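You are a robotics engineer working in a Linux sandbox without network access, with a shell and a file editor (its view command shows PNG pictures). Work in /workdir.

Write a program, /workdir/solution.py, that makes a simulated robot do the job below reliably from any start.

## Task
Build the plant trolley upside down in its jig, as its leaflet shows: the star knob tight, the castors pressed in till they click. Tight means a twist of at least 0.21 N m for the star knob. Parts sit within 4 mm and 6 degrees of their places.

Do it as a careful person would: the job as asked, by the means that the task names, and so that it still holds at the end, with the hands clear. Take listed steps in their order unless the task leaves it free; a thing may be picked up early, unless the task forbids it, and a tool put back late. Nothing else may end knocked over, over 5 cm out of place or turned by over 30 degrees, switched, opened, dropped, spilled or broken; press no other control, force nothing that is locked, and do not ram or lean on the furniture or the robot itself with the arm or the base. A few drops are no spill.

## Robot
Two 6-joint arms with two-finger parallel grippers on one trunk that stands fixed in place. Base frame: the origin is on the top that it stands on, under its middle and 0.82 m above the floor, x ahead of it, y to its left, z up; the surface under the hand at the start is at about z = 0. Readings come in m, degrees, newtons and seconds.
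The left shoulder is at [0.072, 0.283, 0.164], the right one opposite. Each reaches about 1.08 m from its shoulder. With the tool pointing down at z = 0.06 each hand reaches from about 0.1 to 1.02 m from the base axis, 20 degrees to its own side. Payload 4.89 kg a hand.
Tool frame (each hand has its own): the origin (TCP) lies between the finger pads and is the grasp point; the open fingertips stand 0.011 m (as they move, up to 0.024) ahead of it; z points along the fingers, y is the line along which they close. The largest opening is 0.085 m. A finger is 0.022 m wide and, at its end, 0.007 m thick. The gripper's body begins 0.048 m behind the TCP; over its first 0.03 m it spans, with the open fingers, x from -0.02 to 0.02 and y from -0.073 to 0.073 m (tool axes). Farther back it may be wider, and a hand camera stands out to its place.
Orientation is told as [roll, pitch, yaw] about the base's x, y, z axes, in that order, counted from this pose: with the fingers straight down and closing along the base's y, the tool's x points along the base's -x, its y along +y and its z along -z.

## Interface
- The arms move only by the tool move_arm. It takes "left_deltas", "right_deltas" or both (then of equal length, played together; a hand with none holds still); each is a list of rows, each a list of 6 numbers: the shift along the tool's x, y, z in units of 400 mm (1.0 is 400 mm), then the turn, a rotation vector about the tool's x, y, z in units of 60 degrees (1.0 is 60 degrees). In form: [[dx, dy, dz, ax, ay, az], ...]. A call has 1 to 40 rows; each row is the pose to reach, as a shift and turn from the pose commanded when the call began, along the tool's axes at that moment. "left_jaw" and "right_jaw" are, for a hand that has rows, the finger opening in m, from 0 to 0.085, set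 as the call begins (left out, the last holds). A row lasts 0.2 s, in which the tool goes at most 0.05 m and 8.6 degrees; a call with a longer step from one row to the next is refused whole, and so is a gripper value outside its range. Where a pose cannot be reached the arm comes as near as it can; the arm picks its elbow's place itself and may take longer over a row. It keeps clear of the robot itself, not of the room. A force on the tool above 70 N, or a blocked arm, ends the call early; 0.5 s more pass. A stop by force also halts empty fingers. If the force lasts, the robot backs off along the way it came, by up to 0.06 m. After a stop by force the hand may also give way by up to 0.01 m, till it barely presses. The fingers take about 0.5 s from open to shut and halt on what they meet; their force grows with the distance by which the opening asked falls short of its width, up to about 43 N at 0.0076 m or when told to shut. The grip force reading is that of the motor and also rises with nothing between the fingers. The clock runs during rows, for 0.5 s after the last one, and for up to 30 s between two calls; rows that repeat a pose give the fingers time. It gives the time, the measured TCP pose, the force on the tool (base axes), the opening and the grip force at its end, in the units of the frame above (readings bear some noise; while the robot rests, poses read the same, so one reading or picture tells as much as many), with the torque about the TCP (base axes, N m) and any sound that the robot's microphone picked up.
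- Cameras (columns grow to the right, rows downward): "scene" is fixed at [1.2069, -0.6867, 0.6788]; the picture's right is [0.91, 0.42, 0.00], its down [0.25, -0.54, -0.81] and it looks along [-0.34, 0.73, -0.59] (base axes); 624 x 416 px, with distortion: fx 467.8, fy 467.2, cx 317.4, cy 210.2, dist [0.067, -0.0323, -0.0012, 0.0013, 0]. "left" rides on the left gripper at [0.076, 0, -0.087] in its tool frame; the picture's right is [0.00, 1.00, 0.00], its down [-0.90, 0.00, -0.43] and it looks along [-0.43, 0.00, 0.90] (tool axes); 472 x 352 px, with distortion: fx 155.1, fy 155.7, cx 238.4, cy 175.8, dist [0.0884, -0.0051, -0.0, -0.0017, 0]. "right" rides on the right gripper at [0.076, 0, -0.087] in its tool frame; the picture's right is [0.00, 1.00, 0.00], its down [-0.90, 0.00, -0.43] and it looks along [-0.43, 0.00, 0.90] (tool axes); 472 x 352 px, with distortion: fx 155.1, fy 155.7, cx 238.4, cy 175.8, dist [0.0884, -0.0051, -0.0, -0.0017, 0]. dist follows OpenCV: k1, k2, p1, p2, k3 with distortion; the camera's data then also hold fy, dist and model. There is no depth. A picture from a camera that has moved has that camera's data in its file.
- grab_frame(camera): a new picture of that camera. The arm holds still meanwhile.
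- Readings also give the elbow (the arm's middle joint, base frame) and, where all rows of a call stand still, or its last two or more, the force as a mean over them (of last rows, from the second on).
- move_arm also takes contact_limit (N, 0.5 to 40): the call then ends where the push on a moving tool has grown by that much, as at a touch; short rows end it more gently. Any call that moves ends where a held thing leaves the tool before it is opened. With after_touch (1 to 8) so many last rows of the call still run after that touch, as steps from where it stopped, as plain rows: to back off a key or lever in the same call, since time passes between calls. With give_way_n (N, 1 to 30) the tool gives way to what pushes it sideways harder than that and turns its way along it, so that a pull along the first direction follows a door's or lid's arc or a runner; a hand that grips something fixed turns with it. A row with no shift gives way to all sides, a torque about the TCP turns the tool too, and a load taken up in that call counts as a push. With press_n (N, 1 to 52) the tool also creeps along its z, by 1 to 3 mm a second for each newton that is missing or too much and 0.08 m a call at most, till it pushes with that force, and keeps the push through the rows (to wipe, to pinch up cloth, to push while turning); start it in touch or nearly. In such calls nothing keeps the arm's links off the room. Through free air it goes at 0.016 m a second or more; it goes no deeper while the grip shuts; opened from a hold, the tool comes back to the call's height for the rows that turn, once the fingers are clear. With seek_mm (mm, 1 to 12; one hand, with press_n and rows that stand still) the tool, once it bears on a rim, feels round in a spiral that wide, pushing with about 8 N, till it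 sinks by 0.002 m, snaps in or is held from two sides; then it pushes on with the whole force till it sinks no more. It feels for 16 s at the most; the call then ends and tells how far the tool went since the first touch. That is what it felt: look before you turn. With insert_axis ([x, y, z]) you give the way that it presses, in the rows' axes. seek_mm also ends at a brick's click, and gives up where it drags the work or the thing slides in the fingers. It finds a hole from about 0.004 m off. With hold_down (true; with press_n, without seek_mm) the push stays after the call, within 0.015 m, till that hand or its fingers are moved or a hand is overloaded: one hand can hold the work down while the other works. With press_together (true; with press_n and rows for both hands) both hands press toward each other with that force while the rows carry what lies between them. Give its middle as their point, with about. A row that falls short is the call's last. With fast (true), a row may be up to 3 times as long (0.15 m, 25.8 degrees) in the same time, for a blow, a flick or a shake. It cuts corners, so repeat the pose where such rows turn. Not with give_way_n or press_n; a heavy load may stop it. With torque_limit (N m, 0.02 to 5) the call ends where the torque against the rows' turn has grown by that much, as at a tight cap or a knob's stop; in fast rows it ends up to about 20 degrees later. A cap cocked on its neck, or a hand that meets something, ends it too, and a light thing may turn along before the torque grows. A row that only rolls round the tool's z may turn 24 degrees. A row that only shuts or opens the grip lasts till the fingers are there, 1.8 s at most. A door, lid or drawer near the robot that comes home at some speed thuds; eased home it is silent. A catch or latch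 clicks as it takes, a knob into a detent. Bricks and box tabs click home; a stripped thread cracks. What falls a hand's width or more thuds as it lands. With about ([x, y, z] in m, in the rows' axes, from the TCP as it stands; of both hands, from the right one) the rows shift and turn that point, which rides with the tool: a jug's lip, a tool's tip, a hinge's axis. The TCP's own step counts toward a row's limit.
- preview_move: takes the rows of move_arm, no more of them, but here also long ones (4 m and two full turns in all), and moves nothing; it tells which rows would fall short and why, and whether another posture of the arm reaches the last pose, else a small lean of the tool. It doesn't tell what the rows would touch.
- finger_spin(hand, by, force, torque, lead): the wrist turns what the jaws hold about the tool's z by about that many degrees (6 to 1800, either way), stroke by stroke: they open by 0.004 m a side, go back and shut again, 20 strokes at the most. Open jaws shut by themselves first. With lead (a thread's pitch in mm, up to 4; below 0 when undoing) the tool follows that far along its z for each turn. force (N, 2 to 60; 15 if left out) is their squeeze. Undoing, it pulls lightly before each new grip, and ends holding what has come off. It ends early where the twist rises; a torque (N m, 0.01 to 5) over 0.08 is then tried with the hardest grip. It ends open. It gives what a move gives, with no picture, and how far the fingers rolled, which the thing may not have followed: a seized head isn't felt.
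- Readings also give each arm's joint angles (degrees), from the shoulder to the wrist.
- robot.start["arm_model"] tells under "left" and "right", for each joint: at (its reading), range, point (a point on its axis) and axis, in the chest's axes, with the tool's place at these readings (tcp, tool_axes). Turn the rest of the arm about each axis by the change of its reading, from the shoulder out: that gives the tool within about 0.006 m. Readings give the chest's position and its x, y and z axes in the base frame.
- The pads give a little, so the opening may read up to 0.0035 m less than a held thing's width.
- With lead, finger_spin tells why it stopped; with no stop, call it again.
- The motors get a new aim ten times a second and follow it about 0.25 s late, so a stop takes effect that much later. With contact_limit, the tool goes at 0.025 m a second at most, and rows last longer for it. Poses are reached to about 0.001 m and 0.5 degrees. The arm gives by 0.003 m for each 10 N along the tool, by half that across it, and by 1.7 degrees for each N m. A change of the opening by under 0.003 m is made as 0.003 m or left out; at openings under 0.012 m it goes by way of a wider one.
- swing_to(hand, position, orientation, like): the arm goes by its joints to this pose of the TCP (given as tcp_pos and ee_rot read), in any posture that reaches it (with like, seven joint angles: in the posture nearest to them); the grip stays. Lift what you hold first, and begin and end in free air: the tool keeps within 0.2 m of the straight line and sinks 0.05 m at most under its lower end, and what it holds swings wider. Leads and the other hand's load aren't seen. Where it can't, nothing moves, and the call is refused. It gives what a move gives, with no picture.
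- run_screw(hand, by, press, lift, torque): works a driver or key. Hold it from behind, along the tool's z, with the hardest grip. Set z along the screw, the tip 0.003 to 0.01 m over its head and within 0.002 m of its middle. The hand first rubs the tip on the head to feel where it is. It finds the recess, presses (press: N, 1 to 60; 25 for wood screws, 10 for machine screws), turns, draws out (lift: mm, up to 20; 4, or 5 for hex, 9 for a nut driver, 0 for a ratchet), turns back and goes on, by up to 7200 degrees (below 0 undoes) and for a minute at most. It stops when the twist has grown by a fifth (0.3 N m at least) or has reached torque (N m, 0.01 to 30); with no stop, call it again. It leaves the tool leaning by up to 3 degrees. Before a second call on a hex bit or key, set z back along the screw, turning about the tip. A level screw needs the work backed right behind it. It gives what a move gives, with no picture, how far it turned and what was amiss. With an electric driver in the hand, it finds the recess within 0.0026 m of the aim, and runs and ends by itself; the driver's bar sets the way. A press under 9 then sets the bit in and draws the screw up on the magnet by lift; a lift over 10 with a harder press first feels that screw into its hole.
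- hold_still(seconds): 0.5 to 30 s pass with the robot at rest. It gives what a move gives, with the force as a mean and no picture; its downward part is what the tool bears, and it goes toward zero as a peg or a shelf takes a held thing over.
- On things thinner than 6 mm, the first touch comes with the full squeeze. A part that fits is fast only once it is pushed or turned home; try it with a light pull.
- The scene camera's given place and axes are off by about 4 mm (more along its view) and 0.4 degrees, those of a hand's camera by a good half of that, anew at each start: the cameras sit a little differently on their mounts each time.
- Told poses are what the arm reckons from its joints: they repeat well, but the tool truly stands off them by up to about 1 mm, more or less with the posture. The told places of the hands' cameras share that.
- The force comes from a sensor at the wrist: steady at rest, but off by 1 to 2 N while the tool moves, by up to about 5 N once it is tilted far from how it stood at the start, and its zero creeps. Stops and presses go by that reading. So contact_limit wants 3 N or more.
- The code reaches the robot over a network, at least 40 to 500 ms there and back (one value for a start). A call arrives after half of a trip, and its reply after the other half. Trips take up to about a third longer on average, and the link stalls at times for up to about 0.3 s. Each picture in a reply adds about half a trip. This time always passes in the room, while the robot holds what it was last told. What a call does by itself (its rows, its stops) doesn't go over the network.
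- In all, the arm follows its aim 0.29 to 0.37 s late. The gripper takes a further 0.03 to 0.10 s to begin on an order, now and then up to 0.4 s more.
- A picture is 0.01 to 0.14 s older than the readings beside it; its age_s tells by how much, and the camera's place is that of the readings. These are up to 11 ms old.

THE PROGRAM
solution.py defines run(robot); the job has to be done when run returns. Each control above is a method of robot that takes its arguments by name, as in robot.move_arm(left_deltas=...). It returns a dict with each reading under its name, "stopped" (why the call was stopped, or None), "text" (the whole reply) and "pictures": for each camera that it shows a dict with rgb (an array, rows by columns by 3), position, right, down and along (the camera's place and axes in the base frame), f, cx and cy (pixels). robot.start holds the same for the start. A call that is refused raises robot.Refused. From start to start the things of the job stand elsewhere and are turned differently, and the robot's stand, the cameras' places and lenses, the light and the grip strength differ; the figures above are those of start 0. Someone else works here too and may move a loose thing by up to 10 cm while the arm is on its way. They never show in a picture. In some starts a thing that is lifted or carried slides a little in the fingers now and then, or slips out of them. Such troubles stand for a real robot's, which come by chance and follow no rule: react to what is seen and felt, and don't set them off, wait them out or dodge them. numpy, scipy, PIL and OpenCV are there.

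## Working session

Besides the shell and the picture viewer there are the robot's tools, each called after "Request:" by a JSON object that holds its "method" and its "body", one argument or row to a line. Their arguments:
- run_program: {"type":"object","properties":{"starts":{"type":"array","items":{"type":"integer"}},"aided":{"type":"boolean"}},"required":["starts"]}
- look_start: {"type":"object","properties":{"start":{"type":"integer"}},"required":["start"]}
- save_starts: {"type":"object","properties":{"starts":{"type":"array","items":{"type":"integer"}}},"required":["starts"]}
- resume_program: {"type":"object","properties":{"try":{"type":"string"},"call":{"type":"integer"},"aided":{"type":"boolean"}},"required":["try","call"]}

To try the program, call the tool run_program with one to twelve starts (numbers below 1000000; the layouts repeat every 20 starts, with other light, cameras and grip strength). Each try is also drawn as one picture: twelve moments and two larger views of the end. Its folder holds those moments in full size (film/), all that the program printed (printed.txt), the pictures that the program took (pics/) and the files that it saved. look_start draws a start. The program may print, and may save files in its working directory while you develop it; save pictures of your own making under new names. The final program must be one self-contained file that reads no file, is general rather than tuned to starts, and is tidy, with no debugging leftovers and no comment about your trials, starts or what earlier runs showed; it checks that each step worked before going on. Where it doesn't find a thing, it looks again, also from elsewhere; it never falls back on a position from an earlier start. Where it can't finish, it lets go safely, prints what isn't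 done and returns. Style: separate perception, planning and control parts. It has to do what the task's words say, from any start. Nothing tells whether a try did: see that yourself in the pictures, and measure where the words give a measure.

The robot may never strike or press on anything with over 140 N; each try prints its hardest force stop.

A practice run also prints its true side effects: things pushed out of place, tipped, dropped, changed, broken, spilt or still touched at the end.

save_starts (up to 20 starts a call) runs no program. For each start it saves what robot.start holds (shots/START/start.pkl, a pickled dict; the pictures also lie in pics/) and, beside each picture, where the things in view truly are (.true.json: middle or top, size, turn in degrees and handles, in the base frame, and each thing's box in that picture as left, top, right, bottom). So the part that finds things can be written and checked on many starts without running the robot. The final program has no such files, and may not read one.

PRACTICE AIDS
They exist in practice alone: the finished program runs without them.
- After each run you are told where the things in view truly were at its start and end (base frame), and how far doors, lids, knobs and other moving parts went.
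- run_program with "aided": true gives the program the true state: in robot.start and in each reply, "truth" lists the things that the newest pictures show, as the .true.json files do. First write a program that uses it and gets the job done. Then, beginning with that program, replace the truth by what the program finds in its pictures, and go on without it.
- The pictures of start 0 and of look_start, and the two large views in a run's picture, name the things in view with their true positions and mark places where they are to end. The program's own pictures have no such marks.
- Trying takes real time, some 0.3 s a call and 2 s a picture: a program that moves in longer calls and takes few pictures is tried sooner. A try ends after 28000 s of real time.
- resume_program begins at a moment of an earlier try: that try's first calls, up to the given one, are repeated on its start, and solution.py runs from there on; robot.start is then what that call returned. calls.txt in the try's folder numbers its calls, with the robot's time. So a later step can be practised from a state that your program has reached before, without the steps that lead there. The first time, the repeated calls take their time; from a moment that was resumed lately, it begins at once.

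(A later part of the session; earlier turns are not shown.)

```bash
cd /workdir; wc -l src/*; cat src/0_head.py; cat build.sh; cat dev/runs.txt
```

```text
  456 src/0_head.py
  611 src/1_perception.py
  354 src/2_planning.py
  180 src/3_control.py
  350 src/4_job.py
 1951 total
"""Builds the plant trolley upside down in its jig.

The file has five parts: geometry, the kit's shapes, perception, planning and control.
The job at its end strings them together. Lengths are in m, angles in degrees, forces in N,
and a pose is a 4 x 4 matrix in the robot's base frame.
"""
import contextlib
import copy
import functools
import itertools
from dataclasses import dataclass, field, replace

import cv2
import numpy as np
from scipy.optimize import least_squares
from scipy.spatial import ConvexHull, KDTree
from scipy.spatial.transform import Rotation


# ======================================================================================
# Geometry
# ======================================================================================

UP = np.array([0.0, 0.0, 1.0])
FINGERS_DOWN = np.diag([-1.0, 1.0, -1.0, 1.0])
inverse = np.linalg.inv
length = np.linalg.norm


def frame(x=0.0, y=0.0, z=0.0, yaw=0.0, pitch=0.0, roll=0.0):
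    pose = np.eye(4)
    pose[:3, :3] = Rotation.from_euler('xyz', [roll, pitch, yaw], degrees=True).as_matrix()
    pose[:3, 3] = x, y, z
    return pose


def place(pose):
    return pose[..., :3, 3]


def heading(pose):
    return np.degrees(np.arctan2(pose[1, 0], pose[0, 0]))


def tilt(pose):
    return np.degrees(np.arccos(np.clip(pose[2, 2], -1, 1)))


def attitude(pose):
    """Roll and pitch."""
    x, y, z = pose[2, :3]
    return tuple(np.degrees([np.arctan2(y, z), np.arctan2(-x, np.hypot(y, z))]))


def shifted(pose, shift):
    moved = pose.copy()
    moved[..., :3, 3] += shift
    return moved


def twisted(pose, twist):
    """The pose moved by a shift and a rotation vector along its own axes; for many twists, many poses."""
    twist = np.asarray(twist, float)
    step = np.tile(np.eye(4), twist.shape[:-1] + (1, 1))
    step[..., :3, :3] = Rotation.from_rotvec(twist[..., 3:]).as_matrix()
    step[..., :3, 3] = twist[..., :3]
    return pose @ step


def turned(pose, turns):
    return pose @ np.array([frame(yaw=turn) for turn in turns])


def twist_between(first, second):
    step = inverse(first) @ second
    return np.r_[place(step), Rotation.from_matrix(step[:3, :3]).as_rotvec()]


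def carried(pose, points):
    """Points given in a pose's own axes, in the axes of its parent."""
    return np.asarray(points) @ np.swapaxes(pose[..., :3, :3], -1, -2) + place(pose)[..., None, :]


def unit(vectors):
    return vectors / np.maximum(length(vectors, axis=-1, keepdims=True), 1e-12)


def wrapped(angle):
    return (angle + 180) % 360 - 180


def circle(radius, z=0.0, x=0.0, y=0.0, count=32):
    angles = np.linspace(0, 2 * np.pi, count, endpoint=False)
    return np.c_[x + radius * np.cos(angles), y + radius * np.sin(angles), np.full(count, z)]


def cylinder(radius, low, high, x=0.0, y=0.0):
    return np.vstack([circle(radius, low, x, y), circle(radius, high, x, y)])


def cuboid(low, high, steps=(2, 2, 2)):
    return np.array(list(itertools.product(*map(np.linspace, low, high, steps))))


def crosses(points, eye, planes, grow=0.0, nearest=0.0):
    """Which lines of sight from points to an eye pass through a convex solid."""
    outside = points @ planes[:, :3].T + planes[:, 3] - grow
    rate = (eye - points) @ planes[:, :3].T
    at = -outside / np.where(np.abs(rate) < 1e-12, 1e-12, rate)
    enters = np.where(rate < -1e-12, at, -np.inf).max(axis=1)
    leaves = np.where(rate >= -1e-12, at, np.inf).min(axis=1)
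    return np.maximum(enters, nearest) < np.minimum(leaves, 1.0)


def all_round(count):
    """Directions spread evenly over a sphere."""
    z, angles = np.linspace(-1, 1, count), np.arange(count) * np.pi * (3 - np.sqrt(5))
    return np.c_[np.sqrt(1 - z * z) * np.cos(angles), np.sqrt(1 - z * z) * np.sin(angles), z]


@dataclass
class Box:
    pose: np.ndarray
    half: np.ndarray

    @staticmethod
    def around(pose, low, high):
        low, high = np.array(low), np.array(high)
        return Box(pose @ frame(*(low + high) / 2), (high - low) / 2)

    def distance(self, points):
        beyond = np.abs((points - place(self.pose)) @ self.pose[:3, :3]) - self.half
        return length(np.maximum(beyond, 0), axis=-1) + np.minimum(beyond.max(axis=-1), 0)


# ======================================================================================
# The kit and the gripper
# ======================================================================================

# Colour directions in which a shape stands out from what surrounds it.
GREENER = (-0.5, 1.0, -0.5)
REDDER = (0.9, 0.2, -0.4)
BLUER = (-0.7, 0.0, 0.7)
LIGHTER = (0.58, 0.58, 0.58)
DARKER = (-0.58, -0.58, -0.58)
ANY = (0.0, 0.0, 0.0)


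class Piece:
    """A convex solid or a flat mark of a part: its stuff, and the contrast that its outline shows."""

    def __init__(self, cloud, stuff=None, contrast=None, hole=False):
        self.cloud, self.stuff, self.contrast, self.hole = np.asarray(cloud, float), stuff, contrast, hole
        _, extents, axes = np.linalg.svd(self.cloud - self.cloud[0], full_matrices=False)
        self.solid, self.normal = extents[2] > 1e-6, axes[2]
        self.planes = np.unique(ConvexHull(self.cloud).equations.round(7), axis=0) if self.solid else None


def surface_points(pieces, count=4000):
    """Points spread over the outside of a part's solids, with their normals and the stuff at each."""
    solids = [piece for piece in pieces if piece.solid]
    hulls = [ConvexHull(piece.cloud) for piece in solids]
    corners = np.vstack([hull.points[hull.simplices] for hull in hulls])
    areas = length(np.cross(corners[:, 1] - corners[:, 0], corners[:, 2] - corners[:, 0]), axis=1)
    faces = np.searchsorted(np.cumsum(areas), (np.arange(count) + 0.5) / count * areas.sum())
    points = np.einsum('ij,ijk->ik', np.random.default_rng(0).dirichlet(np.ones(3), count), corners[faces])
    normals = np.vstack([hull.equations[:, :3] for hull in hulls])[faces]
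    stuffs = np.concatenate([[piece.stuff] * hull.nsimplex for piece, hull in zip(solids, hulls)])[faces]
    bare = np.all([((points + 1e-4 * normals) @ piece.planes[:, :3].T + piece.planes[:, 3]).max(axis=1) > 0
                   for piece in solids], axis=0)
    return points[bare], normals[bare], stuffs[bare]


class Appearance:
    """A few points of a part's surface, and how much area each of them shows to an eye in any direction."""

    DIRECTIONS = all_round(400)

    def __init__(self, pieces, count=260):
        points, normals, stuffs = surface_points(pieces)
        chosen, gaps = [], np.full(len(points), np.inf)
        for _ in range(count):
            chosen.append(gaps.argmax())
            gaps = np.minimum(gaps, length(points - points[chosen[-1]], axis=1))
        shares = np.bincount(KDTree(points[chosen]).query(points)[1], minlength=count) / len(points)
        self.points, self.stuffs, normals = points[chosen], stuffs[chosen], normals[chosen]
        self.areas = 4 * shares * np.maximum(self.DIRECTIONS @ normals.T, 0)
        for piece in pieces:
            if piece.solid:
                self.areas *= [~crosses(self.points + 0.0005 * normals, eye, piece.planes) for eye in self.DIRECTIONS]
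            elif piece.hole:
                away = self.points - piece.cloud.mean(axis=0)
                self.areas[:, (length(away, axis=1) < np.ptp(piece.cloud[:, 0]) / 2) & (np.abs(away[:, 2]) < 1e-4)] *= -1


@dataclass(eq=False)
class Kind:
    """A kind of part. Its origin lies on its axis, and z points up when it is fitted."""
    name: str
    pieces: list
    turns: tuple = (0,)         # turns about z that leave it the same
    count: int = 1
    stands: float = 0.0         # height of the origin over the board as the kit is laid out
    droop: float = 0.0          # how far it leans as it is laid out
    patches: tuple = ()         # what gives it away: a stuff, how large a patch of it shows, and at what z
    width: float = 0.0          # between the finger pads, which close along its y
    grasps: tuple = ()          # where the fingers may end: along x, and their lowest corner's depth under the origin
    bite: float = 1.0           # how far over that corner the pads may first meet it
    pinches: tuple = ()         # ways to take it lying: a frame between the pads, which close along its y, and the width
    rests: tuple = ((0, 0),)    # roll and pitch at which it can be left on the board
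    tumbles: float = 170.0      # how far it tips over when it falls
    travel: float = 0.0         # from first meeting its seat to sitting in it
    slack: float = 0.0025       # how far over its seat it may be let go

    def __post_init__(self):
        self.cloud = np.vstack([piece.cloud for piece in self.pieces])
        self.low, self.high = self.cloud.min(axis=0), self.cloud.max(axis=0)
        self.middle = (self.low + self.high) / 2

    def appearance(self):
        return Appearance(self.pieces)

    def whole(self):
        """The same kind, known by all its edges and not just those that show best when it is upright."""
        return replace(self, pieces=[Piece(piece.cloud, piece.stuff, piece.contrast or ANY, piece.hole) for piece in self.pieces])

    def edges(self, pose):
        return self if pose[2, 2] > 0.97 else self.whole


ROUND = tuple(range(0, 360, 15))
BOARD_THICKNESS = 0.012
BEAM_HEIGHT = 0.024
BOLT_HEIGHT = 0.011             # over the beams' top
HOLE_PITCH = 0.115              # from the bolt to each castor hole
HOLE_RADIUS = 0.0077
AXLE = (0.015, 0.0, 0.0263)     # of a castor's wheels
TYRE_RADIUS, TYRE_GAP = 0.020, 0.021
JIG_BLOCKS = ((0, 0, 0.153, 0.019), (-0.059, 0, 0.012, 0.032), (0.059, 0, 0.012, 0.032))   # middles and half sizes
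LEAFLET_SLOPE = 59.0
BOARD_COLOUR = (140, 163, 180)


def slab(low, high, stuff, contrast):
    """A block, known by its top face."""
    return [Piece(cuboid(low, high, (15, 5, 2)), stuff), Piece(cuboid(high, low, (2, 2, 1)), stuff, contrast)]


def beam_pieces():
    holes = [Piece(circle(HOLE_RADIUS, x=x), 'wood', LIGHTER, hole=True) for x in (-HOLE_PITCH, HOLE_PITCH)]
    return holes + slab((-0.14, -0.022, -BEAM_HEIGHT), (0.14, 0.022, 0), 'wood', REDDER)


def washer_pieces():
    hole = [Piece(circle(0.0043, z), 'steel', ANY, hole=True) for z in (0, -0.003)]
    return hole + [Piece(cylinder(0.015, -0.003, 0), 'steel'), Piece(circle(0.015), 'steel', ANY)]


def knob_pieces():
    lobes = [cylinder(0.0048, -0.009, 0, x, y) for y, x, _ in circle(0.0124, count=5)]
    core = [cylinder(0.0132, -0.009, 0), cylinder(0.008, -0.021, -0.009)]
    return [Piece(cloud, 'green', GREENER) for cloud in lobes + core] + [Piece(circle(0.003, -0.021), 'green', GREENER, hole=True)]


def guard_pieces():
    top = cuboid((-0.022, -0.0255, -0.003), (0.0295, 0.0255, 0))
    sides = [cuboid((-0.022, 0.0225, -0.018), (0.0295, 0.0255, -0.003)) * (1, side, 1) for side in (1, -1)]
    end = cuboid((0.0255, -0.0225, -0.018), (0.0295, 0.0225, -0.003))
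    return ([Piece(cloud, 'green') for cloud in [top, end] + sides] + [Piece(top[top[:, 2] == 0], 'green', GREENER)]
            + [Piece(circle(HOLE_RADIUS, z), 'green', GREENER, hole=True) for z in (0, -0.003)])


def socket_pieces():
    bore = [Piece(circle(0.0047, z), 'white', ANY, hole=True) for z in (0, -0.026)]
    return bore + [Piece(cylinder(0.011, -0.006, 0), 'white'), Piece(cylinder(0.007, -0.026, -0.006), 'white'),
                   Piece(circle(0.011), 'white', ANY)]


def castor_pieces():
    tyre = np.vstack([cylinder(TYRE_RADIUS, 0.0112, 0.0172), cylinder(0.0192, 0.0105, 0.018)])
    fork, tail = (carried(frame(0.0292, 0, 0.0265, pitch=-10.6), cuboid((back, -0.0066, -0.0076), (0, 0.0066, 0.0076)))
                  for back in (-0.028, -0.002))
    pieces = [Piece(cylinder(0.0085, 0.0015, 0.0245), 'dark', DARKER), Piece(fork, 'dark'), Piece(tail, 'dark', DARKER),
              Piece(cylinder(0.008, 0, 0.0015), 'steel'),
              Piece(np.vstack([cylinder(0.0036, -0.018, 0), circle(0.002, -0.020)]), 'steel')]
    for side in (frame(*AXLE, roll=roll) for roll in (90, -90)):
        pieces += [Piece(carried(side, tyre), 'tyre', ANY), Piece(carried(side, cylinder(0.0143, 0.018, 0.019)), 'dark'),
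                   Piece(carried(side, circle(0.0143, 0.019)), 'dark', DARKER)]
    return pieces


BOARD = Kind('board', slab((-0.155, -0.43, -BOARD_THICKNESS), (0.155, 0.43, 0), None, BLUER))
LEAFLET = Kind('leaflet', slab((-0.309, -0.21, -0.003), (0, 0.21, 0), None, ANY))
HOLE = Kind('hole', [Piece(circle(HOLE_RADIUS), None, LIGHTER, hole=True)], ROUND,
            stands=BEAM_HEIGHT, patches=(('shade', 0.015, 0),))
STUDDED_BEAM = Kind('studded beam', beam_pieces(), (0, 180), stands=BEAM_HEIGHT)
CROSS_BEAM = Kind('cross beam', beam_pieces() + [Piece(circle(0.004), 'wood', LIGHTER, hole=True)], (0, 180),
                  stands=BEAM_HEIGHT, width=0.044, grasps=((-0.047, 0.019), (0.047, 0.019)), travel=BEAM_HEIGHT,
                  pinches=((frame(x=0.047, z=-0.012), 0.044),), tumbles=8.0)
WASHER = Kind('washer', washer_pieces(), ROUND, stands=0.015, patches=(('steel', 0.03, 0),),
              width=0.030, grasps=((0, 0.0058), (0, 0.0036)), bite=0.0028, travel=BOLT_HEIGHT, slack=0.005,
              pinches=((frame(z=-0.0015), 0.030), (frame(x=0.009, z=-0.0015, roll=90), 0.003)), tumbles=25.0)
KNOB = Kind('star knob', knob_pieces(), tuple(range(0, 360, 72)), stands=0.021, patches=(('green', 0.032, -0.005),),
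            width=0.033, grasps=((0, 0.012),), travel=0.008,
            pinches=((frame(y=0.002, z=-0.0065, yaw=90), 0.033), (frame(z=-0.016, yaw=90), 0.016),
                     (frame(z=-0.0105, roll=90), 0.021)),
            rests=((0, 0), (60, 0), (85, 0), (180, 0)))
GUARD = Kind('end guard', guard_pieces(), count=4, stands=0.018, patches=(('green', 0.06, -0.008),),
             width=0.051, grasps=((0.003, 0.012), (-0.006, 0.011), (-0.011, 0.009)), bite=0.005, travel=0.015,
             pinches=((frame(x=0.004, z=-0.009), 0.051), (frame(x=0.004, z=-0.002, yaw=90), 0.0515)),
             rests=((0, 0), (90, 0), (-90, 0), (0, 90), (180, 0)))
SOCKET = Kind('socket', socket_pieces(), ROUND, count=4, stands=0.028, patches=(('shade', 0.01, -0.002), ('white', 0.026, -0.004)),
              width=0.022, grasps=((0, 0.0085), (0, 0.0055)), bite=0.0025, travel=0.020, slack=0.004,
              pinches=((frame(z=-0.004), 0.022), (frame(z=-0.018), 0.014), (frame(z=-0.013, roll=90), 0.026)),
              rests=((0, 0), (0, 79), (0, 100), (0, 180)))
CASTOR = Kind('castor', castor_pieces(), count=4, stands=0.0235, droop=2.0, patches=(('dark', 0.04, 0.024),),
              width=0.038, grasps=((0.009, -0.014),), travel=0.020, slack=0.005,
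              pinches=((frame(*AXLE), 0.038),) + tuple((frame(*AXLE, pitch=pitch) @ frame(y=side * 0.0145, yaw=90), 0.040)
                                                       for pitch in range(0, 180, 45) for side in (1, -1)),
              rests=((0, -52), (0, 88), (90, 0), (-90, 0)))
LOOSE_KINDS = (CROSS_BEAM, WASHER, KNOB, GUARD, SOCKET, CASTOR)
FASTENED_KINDS = (KNOB, CASTOR)

PAD_WIDTH = 0.022
FULL_OPENING = 0.085
CAMERA_IN_TOOL = frame(0.076, 0.0, -0.087, pitch=-25.6) @ frame(yaw=90)


def fingertip_reach(opening):
    """How far the fingertips stand ahead of the TCP."""
    return np.interp(opening, [0.022, 0.03, 0.044, 0.055, 0.07, 0.085], [0.0243, 0.0237, 0.0223, 0.0206, 0.0165, 0.011])


def gripper_pieces(opening):
    """The gripper as its camera sees it, in the tool's axes."""
    tip, gap = fingertip_reach(opening), opening / 2
    pad = cuboid((-0.011, gap + 0.001, tip - 0.037), (0.011, gap + 0.008, tip))
    root = cuboid((-0.014, gap, tip - 0.048), (0.014, gap + 0.026, tip - 0.038))
    back = np.vstack([root, cuboid((-0.007, gap + 0.005, tip - 0.012), (0.007, gap + 0.014, tip - 0.011))])
    link = np.vstack([root, cuboid((-0.02, 0.01, -0.07), (0.02, 0.07, -0.06))])
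    clouds = [cloud * (1, side, 1) for cloud in (pad, back, link) for side in (1, -1)]
    return [Piece(cloud) for cloud in clouds + [cuboid((-0.022, -0.07, -0.09), (0.022, 0.07, -0.05))]]


@dataclass(eq=False)
class Part:
    kind: Kind
    pose: np.ndarray
    fitted: bool = False
    lost: bool = False          # its pose is only where it was last known to be
    astray: bool = False        # it has left its place in the kit
    fast: bool = False          # it has clicked in or been screwed tight
    seat: 'Seat' = None         # that it was fitted into
    failed: list = field(default_factory=list)      # tool poses at which it could not be taken

    @property
    def box(self):
        return Box.around(self.pose, self.kind.low, self.kind.high)

    @property
    def cloud(self):
        return carried(self.pose, self.kind.cloud)

    @property
    def middle(self):
        return place(self.box.pose)


@dataclass(eq=False)
class Seat:
    """Where a part belongs, or may wait: a pose on the part that carries it."""
    kind: Kind
    base: Part
    offset: np.ndarray
    final: bool = True

    @property
    def pose(self):
        return self.base.pose @ self.offset

    @property
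    def turns(self):
        """The turns about z at which a part may be put there."""
        return ROUND if self.kind is KNOB and self.final else self.kind.turns

    def turned(self, turn):
        return replace(self, offset=self.offset @ frame(yaw=turn))

    def holds(self, part, leeway=0.0035):
        """Whether a part is in this seat. A knob or a castor may have some way to go yet."""
        misses = np.array([twist_between(pose, part.pose) for pose in turned(self.pose, self.turns)])
        if part.fast:
            return length(misses[0, :3]) < 0.008
        near = length(misses[0, :2]) < leeway and -0.003 < misses[0, 2] < {KNOB: 0.013, CASTOR: 0.005}.get(self.kind, 0.002)
        return near and np.degrees(length(misses[:, 3:], axis=1).min()) < (9 if self.turns is ROUND else 4)


@dataclass
class Load:
    """A part in a gripper, with its pose in the tool's axes and its width between the pads."""
    part: Part
    hold: np.ndarray
    width: float
    match: float = 0.0          # how well a picture bore that pose out when it was taken
    doubts: int = 0             # from 2 on it is not fitted from this hold, from 4 on it is put down anywhere


def fixture(pose, low, high, stuff='wood'):
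    return Part(Kind('fixture', slab(low, high, stuff, None)), pose, fitted=True)


@dataclass
class World:
    """What is known of the bench."""
    board: Part
    leaflet: Part
    parts: list = field(default_factory=list)
    fixtures: list = field(default_factory=list)

    @property
    def floor(self):
        return place(self.board.pose)[2]

    def ground(self, points):
        """The height of the board or the table under these points."""
        local = carried(inverse(self.board.pose), points)
        return self.floor - BOARD_THICKNESS * (np.abs(local[..., :2]) > BOARD.high[:2]).any(axis=-1)

    def all(self, kind):
        return [part for part in self.parts if part.kind is kind]

    def loose(self, kind):
        return [part for part in self.all(kind) if not part.fitted]

    def things(self, without=None):
        return [part for part in self.parts if part is not without and not part.lost] + self.fixtures + [self.leaflet]

    def near(self, point, without=None):
        return [thing for thing in self.things(without) if thing.box.distance(point) < 0.15]

    def add_fixtures(self):
        """Notes the racks, the washer's post and the jig's blocks, from the parts that they hold."""
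        across, along = self.board.pose[:3, :2].T
        for kind, half, margin, top in ((CASTOR, 0.019, 0.025, -0.0015), (SOCKET, 0.0175, 0.021, -0.0115), (WASHER, 0.008, 0.008, -0.003)):
            rest = sorted(self.all(kind), key=lambda part: place(part.pose) @ along)
            while rest:
                first = place(rest[0].pose)
                row = [part for part in rest if abs((place(part.pose) - first) @ across) < half]
                rest = [part for part in rest if part not in row]
                span = (place(row[-1].pose) - first) @ along
                self.fixtures.append(fixture(frame(*first, heading(self.board.pose)),
                                             (-half, -margin, -kind.stands), (half, span + margin, top)))
        for beam, (x, y, half_x, half_y) in itertools.product(self.all(STUDDED_BEAM), JIG_BLOCKS):
            self.fixtures.append(fixture(beam.pose @ frame(x, y, -BEAM_HEIGHT), (-half_x, -half_y, 0), (half_x, half_y, 0.010)))
#!/bin/bash
# ./build.sh [tail files...]
cd /workdir; cat src/[0-9]_*.py "$@" > solution.py; python3 -m py_compile solution.py && wc -l solution.py
[(14,100),(14,101),(14,102),(14,103),(15,104),(17,105),(17,106),(18,107),(18,108),(18,109),(18,110),(19,111),(19,112),(19,113),(19,114),(19,116),(20,117),(20,118),(20,119),(20,120)]
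```

```bash
cd /workdir; sed -n 1,380p src/1_perception.py
```

```text
# ======================================================================================
# Perception
# ======================================================================================

FAINTEST_EDGE = 5.0             # grey levels a pixel
GREYS = {'white', 'steel', 'tyre', 'dark'}
BLEED = 0.4                     # pixels by which a light patch may look wider than it is


def quantile(values, weights, share):
    order = np.argsort(values)
    return values[order][np.searchsorted(np.cumsum(weights[order]), share * weights.sum())]


class View:
    """A picture with its camera's geometry and the things that stand in the camera's way."""

    def __init__(self, picture, told, mount=np.zeros(6), screens=(), side=None):
        self.rgb = cv2.GaussianBlur(np.asarray(picture['rgb'], np.float32)[..., :3], (0, 0), 0.6)
        self.focal = np.array([picture['f'], picture.get('fy', picture['f'])])
        self.centre = np.array([picture['cx'], picture['cy']])
        self.lens = np.array(picture.get('dist', np.zeros(5)), float)
        self.told, self.screens, self.side = told, list(screens), side
        self.remount(mount)

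    @staticmethod
    def of_scene(picture):
        told = frame(*picture['position'])
        left, _, right = np.linalg.svd(np.array([picture['right'], picture['down'], picture['along']]).T)
        told[:3, :3] = left @ right
        return View(picture, told)

    @staticmethod
    def of_hand(picture, tool, opening, mount, side):
        """The camera's place follows from the tool's pose, so that what it sees is placed as the fingers need it."""
        return View(picture, tool @ CAMERA_IN_TOOL, mount, [(tool, gripper_pieces(opening))], side)

    def remount(self, mount):
        self.pose = twisted(self.told, mount)

    def among(self, parts):
        """The same view, knowing that these parts may hide what lies behind them."""
        view = copy.copy(self)
        view.screens = self.screens + [(part.pose, part.kind.pieces) for part in parts]
        return view

    def balance(self, board):
        """Scales the colours so that the lit parts of the kit's board, the bluest thing there, have its usual one."""
        points = carried(board.pose, cuboid(BOARD.low * (1, 1, 0), BOARD.high, (60, 60, 1)))
        points = points[self.shows(points)]
        if len(points) > 20:
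            colours, areas = self.colours(self.project(points)) + 1, length(points - place(self.pose), axis=1) ** -2
            blueness = np.log(colours) @ (-0.5, -0.5, 1.0)
            bare = blueness > quantile(blueness, areas, 0.8) - 0.05
            colours, light = colours[bare], colours[bare].sum(axis=1)
            lit = (light >= quantile(light, areas[bare], 0.5)) & (light <= quantile(light, areas[bare], 0.9))
            scaled = self.rgb * (BOARD_COLOUR / np.median(colours[lit], axis=0)).astype(np.float32)
            clipped = np.clip((self.rgb - 235) / 15, 0, 1)
            self.rgb = scaled + clipped * (scaled.max(axis=-1, keepdims=True) - scaled)

    def flat(self, points):
        local = (points - place(self.pose)) @ self.pose[:3, :3]
        return local[..., :2] / np.maximum(local[..., 2:], 1e-3)

    def project(self, points):
        x, y = np.moveaxis(np.clip(self.flat(points), -2.5, 2.5), -1, 0)
        k1, k2, p1, p2, k3 = self.lens
        square = x * x + y * y
        bounded = np.minimum(square, 4.0)
        scale = 1 + bounded * (k1 + bounded * (k2 + bounded * k3))
        bent = [x * scale + 2 * p1 * x * y + p2 * (square + 2 * x * x),
                y * scale + p1 * (square + 2 * y * y) + 2 * p2 * x * y]
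        return np.stack(bent, axis=-1) * self.focal + self.centre

    def colours(self, pixels, image=None):
        image = self.rgb if image is None else image
        flat = pixels.reshape(-1, 2).astype(np.float32)
        padded = np.vstack([flat, np.zeros((-len(flat) % 512 + 512, 2), np.float32)]).reshape(-1, 512, 2)
        values = cv2.remap(image, padded, None, cv2.INTER_LINEAR, borderMode=cv2.BORDER_REPLICATE)
        return values.reshape(-1, 3)[:len(flat)].reshape(pixels.shape[:-1] + (3,))

    def shows(self, points):
        """Which points lie in the picture with nothing known in front of them."""
        pixels = self.project(points)
        seen = np.all((pixels > 3) & (pixels < np.array(self.rgb.shape[1::-1]) - 4), axis=-1)
        seen &= (points - place(self.pose)) @ self.pose[:3, 2] > 0.01
        for pose, pieces in self.screens:
            local, eye = carried(inverse(pose), points), place(inverse(pose) @ self.pose)
            for piece in pieces:
                if piece.solid:
                    seen &= ~crosses(local, eye, piece.planes, grow=0.001)
        return seen

    def silhouette(self, clouds):
        """Which pixels some convex solids cover."""
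        covered = np.zeros(self.rgb.shape[:2], np.uint8)
        for cloud in clouds:
            ahead = cloud[np.abs(self.flat(cloud)).max(axis=1) < 2.5]
            if len(ahead):
                cv2.fillConvexPoly(covered, cv2.convexHull(self.project(ahead).round().astype(np.int32)), 1)
        return covered > 0

    def shows_well(self, kind, pose):
        """Whether the picture shows a whole part, and from above."""
        steep = unit(place(self.pose) - place(pose))[2] > 0.65
        return steep and self.shows(carried(pose, 0.2 * kind.middle + 0.8 * cuboid(kind.low, kind.high))).all()


@dataclass
class Outline:
    """Samples of the edges that a part would show: points in its axes and normals in the picture."""
    points: np.ndarray
    normals: np.ndarray
    contrasts: np.ndarray
    owners: np.ndarray


def outline_of(view, kind, pose, spacing=1.5):
    eye = place(inverse(pose) @ view.pose)
    samples = [np.zeros((0, 9))]
    for number, piece in enumerate(kind.pieces):
        if piece.contrast is None or not piece.solid and abs(unit(eye - piece.cloud.mean(axis=0)) @ piece.normal) < 0.25:
            continue
        flat = view.flat(carried(pose, piece.cloud)) * view.focal
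        order = cv2.convexHull(flat.astype(np.float32), returnPoints=False)[:, 0]
        order = np.r_[order, order[0]][::-1 if piece.hole else 1]
        run = np.r_[0, np.cumsum(length(np.diff(flat[order], axis=0), axis=1))]
        count = int(np.clip(run[-1] / spacing, 12, 160))
        steps = (np.arange(count) + 0.5) * run[-1] / count
        before, points, after = (np.stack([np.interp((steps + ahead) % run[-1], run, axis)
                                           for axis in piece.cloud[order].T], axis=1) for ahead in (-0.7, 0, 0.7))
        along = unit(view.project(carried(pose, after)) - view.project(carried(pose, before)))
        seen = view.shows(carried(pose, points))
        for other in kind.pieces:
            if other.solid and other is not piece:
                blends = piece.solid and other.stuff == piece.stuff
                seen &= ~crosses(points, eye, other.planes, -0.0003, -1.0 if blends else 0.0)
        samples.append(np.c_[points, along[:, 1], -along[:, 0], np.tile(piece.contrast + (number,), (count, 1))][seen])
    samples = np.vstack(samples)
    return Outline(samples[:, :3], samples[:, 3:5], samples[:, 5:8], samples[:, 8].astype(int))


def edge_strength(view, pixels, outline):
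    """How sharply the colour steps at these pixels (..., sample, 2) in the way the outline expects."""
    step = (view.colours(pixels - 0.7 * outline.normals) - view.colours(pixels + 0.7 * outline.normals)) / 1.4
    return np.where(outline.contrasts.any(axis=1), (step * outline.contrasts).sum(axis=-1), length(step, axis=-1))


def nearest_edges(view, pixels, outline, reach):
    """For each sample: how far along its normal the picture's edge lies, and how much to trust it."""
    offsets = np.arange(-reach - 0.5, reach + 0.75, 0.5)
    strength = edge_strength(view, pixels + offsets[:, None, None] * outline.normals, outline)
    strength *= 200 / (view.colours(pixels).mean(axis=-1) + 50)
    inner, before, after = strength[1:-1], strength[:-2], strength[2:]
    peaks = np.where((inner >= before) & (inner >= after), inner, 0)
    best = (peaks * np.exp(-0.5 * (offsets[1:-1, None] / reach) ** 2)).argmax(axis=0), np.arange(len(pixels))
    bend = np.minimum(before[best] - 2 * inner[best] + after[best], -1e-6)
    gaps = offsets[1:-1][best[0]] + 0.25 * np.clip((before[best] - after[best]) / bend, -1, 1)
    return gaps, np.clip((peaks[best] - 0.6 * FAINTEST_EDGE) / (1.4 * FAINTEST_EDGE), 0, 1)


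def tints(colours):
    """Lightness, and how warm and how green the colours are for it."""
    red, green, blue = np.moveaxis(colours, -1, 0)
    light = (red + green + blue) / 3 + 1
    return light, (red - blue) / light, (green - (red + blue) / 2) / light


def looks_like(stuff, colours):
    """Which colours could be this stuff, in light or shade."""
    light, warm, verdant = tints(colours)
    plain = (verdant < 0.12) & (warm < 0.2)
    return {'green': verdant > 0.09,
            'wood': (warm > -0.1) & (verdant < 0.15),
            'white': (verdant < 0.12) & (warm < 0.13) & (light > 80),
            'steel': plain,
            'tyre': plain & (light > 45),
            'dark': plain & (light < 125),
            None: light > 0}[stuff]


def stands_out_as(stuff, colours):
    """How much, from 0 to 1, the colours are this stuff rather than board, wood or shadow."""
    light, warm, verdant = tints(colours)
    grey = np.minimum.reduce([(0.1 - verdant) / 0.04, (0.15 - warm) / 0.08, (warm + 0.23) / 0.07])
    return np.clip({'green': (verdant - 0.1) / 0.1,
                    'wood': np.minimum((warm - 0.05) / 0.1, (0.15 - verdant) / 0.05),
                    'white': np.minimum(grey, (light - 100) / 80),
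                    'steel': np.minimum(grey, (light - 70) / 50),
                    'tyre': np.minimum(grey, (light - 40) / 80),
                    'dark': np.minimum(grey, (140 - light) / 40),
                    'paper': np.minimum.reduce([grey, (warm + 0.14) / 0.06, (light - 60) / 30]),
                    'cool': 1 - warm / 0.4,
                    'shade': np.minimum((140 - light) / 60, (0.15 - verdant) / 0.05)}[stuff], 0, 1)


def right_stuff(view, kind, pixels, outline):
    """Which samples have their piece's colour on its side of the outline."""
    colours = view.colours(pixels - 2.0 * outline.normals)
    right = np.zeros(len(pixels), bool)
    for number in np.unique(outline.owners):
        own = outline.owners == number
        right[own] = looks_like(kind.pieces[number].stuff, colours[own])
    return right


def fit(views, kind, guess, spread, pivot=None, reaches=(3.0, 2.0, 2.0, 1.5)):
    """Moves a pose till the part's outline lies on the pictures' edges, allowing for light that bleeds over them.

    spread tells how far the pose may be off, as three shifts and three turns along the pivot's axes.
    Returns the pose and the share of the outline that the pictures bear out.
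    """
    pivot = frame(*place(guess)) if pivot is None else pivot
    held = inverse(pivot) @ guess
    scale = np.r_[spread[:3], np.radians(spread[3:])]
    state = np.zeros(7)
    for reach in reaches:
        pose = twisted(pivot, state[:6] * scale) @ held
        nudged = twisted(pivot, (state[:6] + 0.01 * np.eye(6)) * scale) @ held
        slopes, gaps, trust, tinted, shares = [], [], [], [], []
        for view in views:
            outline = outline_of(view, kind, pose)
            pixels = view.project(carried(pose, outline.points))
            moves = ((view.project(carried(nudged, outline.points)) - pixels) * outline.normals).sum(axis=-1).T / 0.01
            inner, outer = (view.colours(pixels + way * outline.normals).mean(axis=-1) for way in (-2.5, 2.5))
            bleed = BLEED * np.tanh((inner - outer) / 50)
            pixels += state[6] * bleed[:, None] * outline.normals
            found = nearest_edges(view, pixels, outline, reach)
            slopes.append(np.c_[moves, bleed])
            gaps.append(found[0])
            trust.append(found[1])
            tinted.append(right_stuff(view, kind, pixels, outline))
            shares.append(1 / np.maximum(np.bincount(outline.owners)[outline.owners], 12) ** 0.7)
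        slopes, gaps, trust, tinted, shares = map(np.concatenate, (slopes, gaps, trust, tinted, shares))
        if len(gaps) < 10:
            return guess, 0.0
        step = np.zeros(7)
        for _ in range(5):
            weights = trust / (1 + ((gaps - slopes @ step) / (0.3 * reach)) ** 2) ** 2
            step = np.linalg.solve(slopes.T * weights @ slopes + np.eye(7), slopes.T * weights @ gaps - state)
        state += step
    leeway = 0.7 + 0.0005 * views[0].focal[0] / length(place(guess) - place(views[0].pose))
    borne_out = trust * tinted * (np.abs(gaps - slopes @ step) < leeway)
    return twisted(pivot, state[:6] * scale) @ held, float(np.average(borne_out, weights=shares))


def sweep(view, kind, guess, radius, yaws=(0,), axes=np.eye(3)[:2]):
    """The pose near a guess, shifted along two axes and turned about the vertical, with the strongest edges."""
    pitch = max(length(place(guess) - place(view.pose)) / view.focal[0], radius / 12)
    steps = np.arange(-np.ceil(radius / pitch), np.ceil(radius / pitch) + 1) * pitch
    shifts = np.stack(np.meshgrid(steps, steps), axis=-1).reshape(-1, 2) @ axes
    best, best_pose = -np.inf, guess
    for yaw in yaws:
        pose = shifted(frame(yaw=yaw) @ shifted(guess, -place(guess)), place(guess))
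        outline = outline_of(view, kind, pose, spacing=2.5)
        if len(outline.points) >= 8:
            strength = edge_strength(view, view.project(carried(pose, outline.points) + shifts[:, None]), outline)
            score = np.tanh(strength / (4 * FAINTEST_EDGE)).mean(axis=1)
            if score.max() > best:
                best, best_pose = score.max(), shifted(pose, shifts[score.argmax()])
    return best_pose


def top_view(view, pose, half, pitch):
    """The picture laid onto a level rectangle, with the points that its pixels stand for."""
    xs, ys = (np.arange(-extent, extent, pitch) for extent in half[:2])
    grid = np.stack(np.meshgrid(xs, ys, [0.0], indexing='ij'), axis=-1)[:, :, 0]
    points = carried(pose, grid.reshape(-1, 3)).reshape(grid.shape)
    return view.colours(view.project(points)), points


def find_sheet(views, stuff, sheet, guess, reach, step):
    """Where near a guess a rectangle has the most of its stuff just inside its edges and the least just outside, or None.

    reach tells how far to look: two level shifts and a turn.
    """
    middle, half = (sheet.high + sheet.low) / 2, (sheet.high - sheet.low) / 2
    grid = cuboid((-1, -1, 0), (1, 1, 0), (16, 16, 1))
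    border = grid[np.abs(grid).max(axis=1) == 1]
    steps = [np.arange(-extent, extent + 1e-6, pitch) for extent, pitch in zip(reach, (step, step, 200 * step))]
    shifts = np.array(list(itertools.product(*steps[:2], [0.0])))
    turns = [shifted(frame(yaw=yaw) @ shifted(guess, -place(guess)), place(guess)) for yaw in steps[2]]
    scores = np.zeros((len(turns), len(shifts)))
    for view in views:
        image = cv2.GaussianBlur(np.dstack([stands_out_as(stuff, view.rgb)] * 3).astype(np.float32), (0, 0), 1.5)
        image[[0, -1]] = image[:, [0, -1]] = 0.5
        for (number, turn), way in itertools.product(enumerate(turns), (-1, 1)):
            pixels = view.project(carried(turn, middle + border * (half + way * step)) + shifts[:, None])
            scores[number] -= way * view.colours(pixels, image)[..., 0].mean(axis=1)
    turn, shift = np.unravel_index(scores.argmax(), scores.shape)
    return shifted(turns[turn], shifts[shift]) if scores.max() > 0.25 else None


def fit_sheet(views, sheet, guess):
    return fit(views, sheet, guess, (0.01, 0.01, 0, 0, 0, 2), reaches=(12.0, 8.0, 5.0, 3.0, 2.0))[0]


def find_board(view):
    """The kit's board, cool-coloured on the warm table within the hands' reach, or None."""
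    pose = find_sheet([view], 'cool', BOARD, frame(0.75, 0.0, BOARD_THICKNESS), (0.35, 0.4, 12), 0.015)
    return None if pose is None else Part(BOARD, fit_sheet([view], BOARD, pose))


def find_leaflet(view, board):
    """The leaflet that leans behind the board, or None."""
    behind = board.pose @ frame(BOARD.low[0] - 0.09, 0.0, -BOARD_THICKNESS, pitch=LEAFLET_SLOPE)
    pose = find_sheet([view], 'paper', LEAFLET, behind, (0.11, 0.4, 10), 0.01)
    return None if pose is None else Part(LEAFLET, fit_sheet([view], LEAFLET, pose))


def sight_leaflet(views, leaflet):
    """Brings the leaflet's pose up to date from pictures taken over the board."""
    for reach, step in (((0.04, 0.04, 4), 0.005), ((0.006, 0.006, 1.2), 0.0015)):
        pose = find_sheet(views, 'paper', LEAFLET, leaflet.pose, reach, step)
        leaflet.pose = leaflet.pose if pose is None else pose


def find_labels(views, board):
    """White strips that are stuck on the board and could be taken for parts."""
    pitch, total, count = 0.002, 0.0, 0.0
    for view in views:
        image, points = top_view(view, board.pose, BOARD.high, pitch)
        shown = view.shows(points.reshape(-1, 3)).reshape(points.shape[:2])
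        total, count = total + shown * stands_out_as('white', image), count + shown
    white = cv2.morphologyEx((total > 0.3 * (count + 1)).astype(np.uint8), cv2.MORPH_CLOSE, np.ones((7, 7)))
    boxes = cv2.connectedComponentsWithStats(white)[2][1:, [1, 0, 3, 2]] * pitch
    return [fixture(board.pose @ frame(*box[:2] - BOARD.high[:2]), (-pitch, -pitch, -pitch), (*box[2:], 0), 'white')
            for box in boxes if box[2:].max() > 0.05]


def likely_spots(view, board, patch, height, most):
    """Points at a height over the board where the picture shows a patch of some stuff, the clearest first."""
    stuff, size, _ = patch
    pitch = 0.002
    image, points = top_view(view, shifted(board.pose, UP * height), BOARD.high + 0.12, pitch)
    shown = view.shows(points.reshape(-1, 3)).reshape(points.shape[:2])
    likeness = (stands_out_as(stuff, image) * shown).astype(np.float32)
    centre, surround = (cv2.GaussianBlur(likeness, (0, 0), share * size / pitch) for share in (0.3, 0.6))
    clearness = (centre - surround) * shown * (unit(place(view.pose) - points)[..., 2] > 0.6)
    peaks = (clearness > 0.04) & (clearness == cv2.dilate(clearness, np.ones((9, 9))))
    return points[peaks][np.argsort(-clearness[peaks])][:most]


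LEVEL_SPREAD = (0.005, 0.005, 0, 0, 0, 6)
LEAST_MATCH, SURE_MATCH = 0.5, 0.7


def recognise(view, kind, guess, radius):
    """The part standing upright with its middle near a guess, turned any way, and how well the picture bears it out."""
    middle = kind.middle * (1, 1, 0)
    span = 1 if kind.turns is ROUND else 360 // len(kind.turns)
    tries = []
    for yaw in range(0, span, 12):
        pose = frame(*place(guess), yaw=yaw) @ frame(*-middle) @ frame(pitch=kind.droop)
        tries.append(fit([view], kind, sweep(view, kind, pose, radius), LEVEL_SPREAD, reaches=(2.5, 1.5)))
    tries.sort(key=lambda found: -found[1])
    return max((fit([view], kind, pose, LEVEL_SPREAD) for pose, _ in tries[:4]), key=lambda found: found[1])


def sight(view, part, world, radius=0.006):
    """Brings a resting part's pose up to date from a picture. Tells whether it is there."""
    view, edges = view.among(world.near(part.middle, part)), part.kind.edges(part.pose)
    yaws = range(-32, 33, 8) if edges is KNOB else (0,)
    pose, match = fit([view], edges, sweep(view, edges, part.pose, radius, yaws), LEVEL_SPREAD)
    if match > LEAST_MATCH:
        part.pose = pose
    return match > LEAST_MATCH


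def sight_seat(view, seat, world):
    """Brings the pose of the part that carries a seat up to date, going by the seat's hole where it has one.

    Tells whether that part is there.
    """
    seen = sight(view, seat.base, world, 0.004)
    if seat.kind in (GUARD, SOCKET):
        hole = shifted(seat.pose, -UP * place(seat.offset)[2])
        found, match = fit([view.among(world.near(place(hole), seat.base))], HOLE, hole, LEVEL_SPREAD)
```

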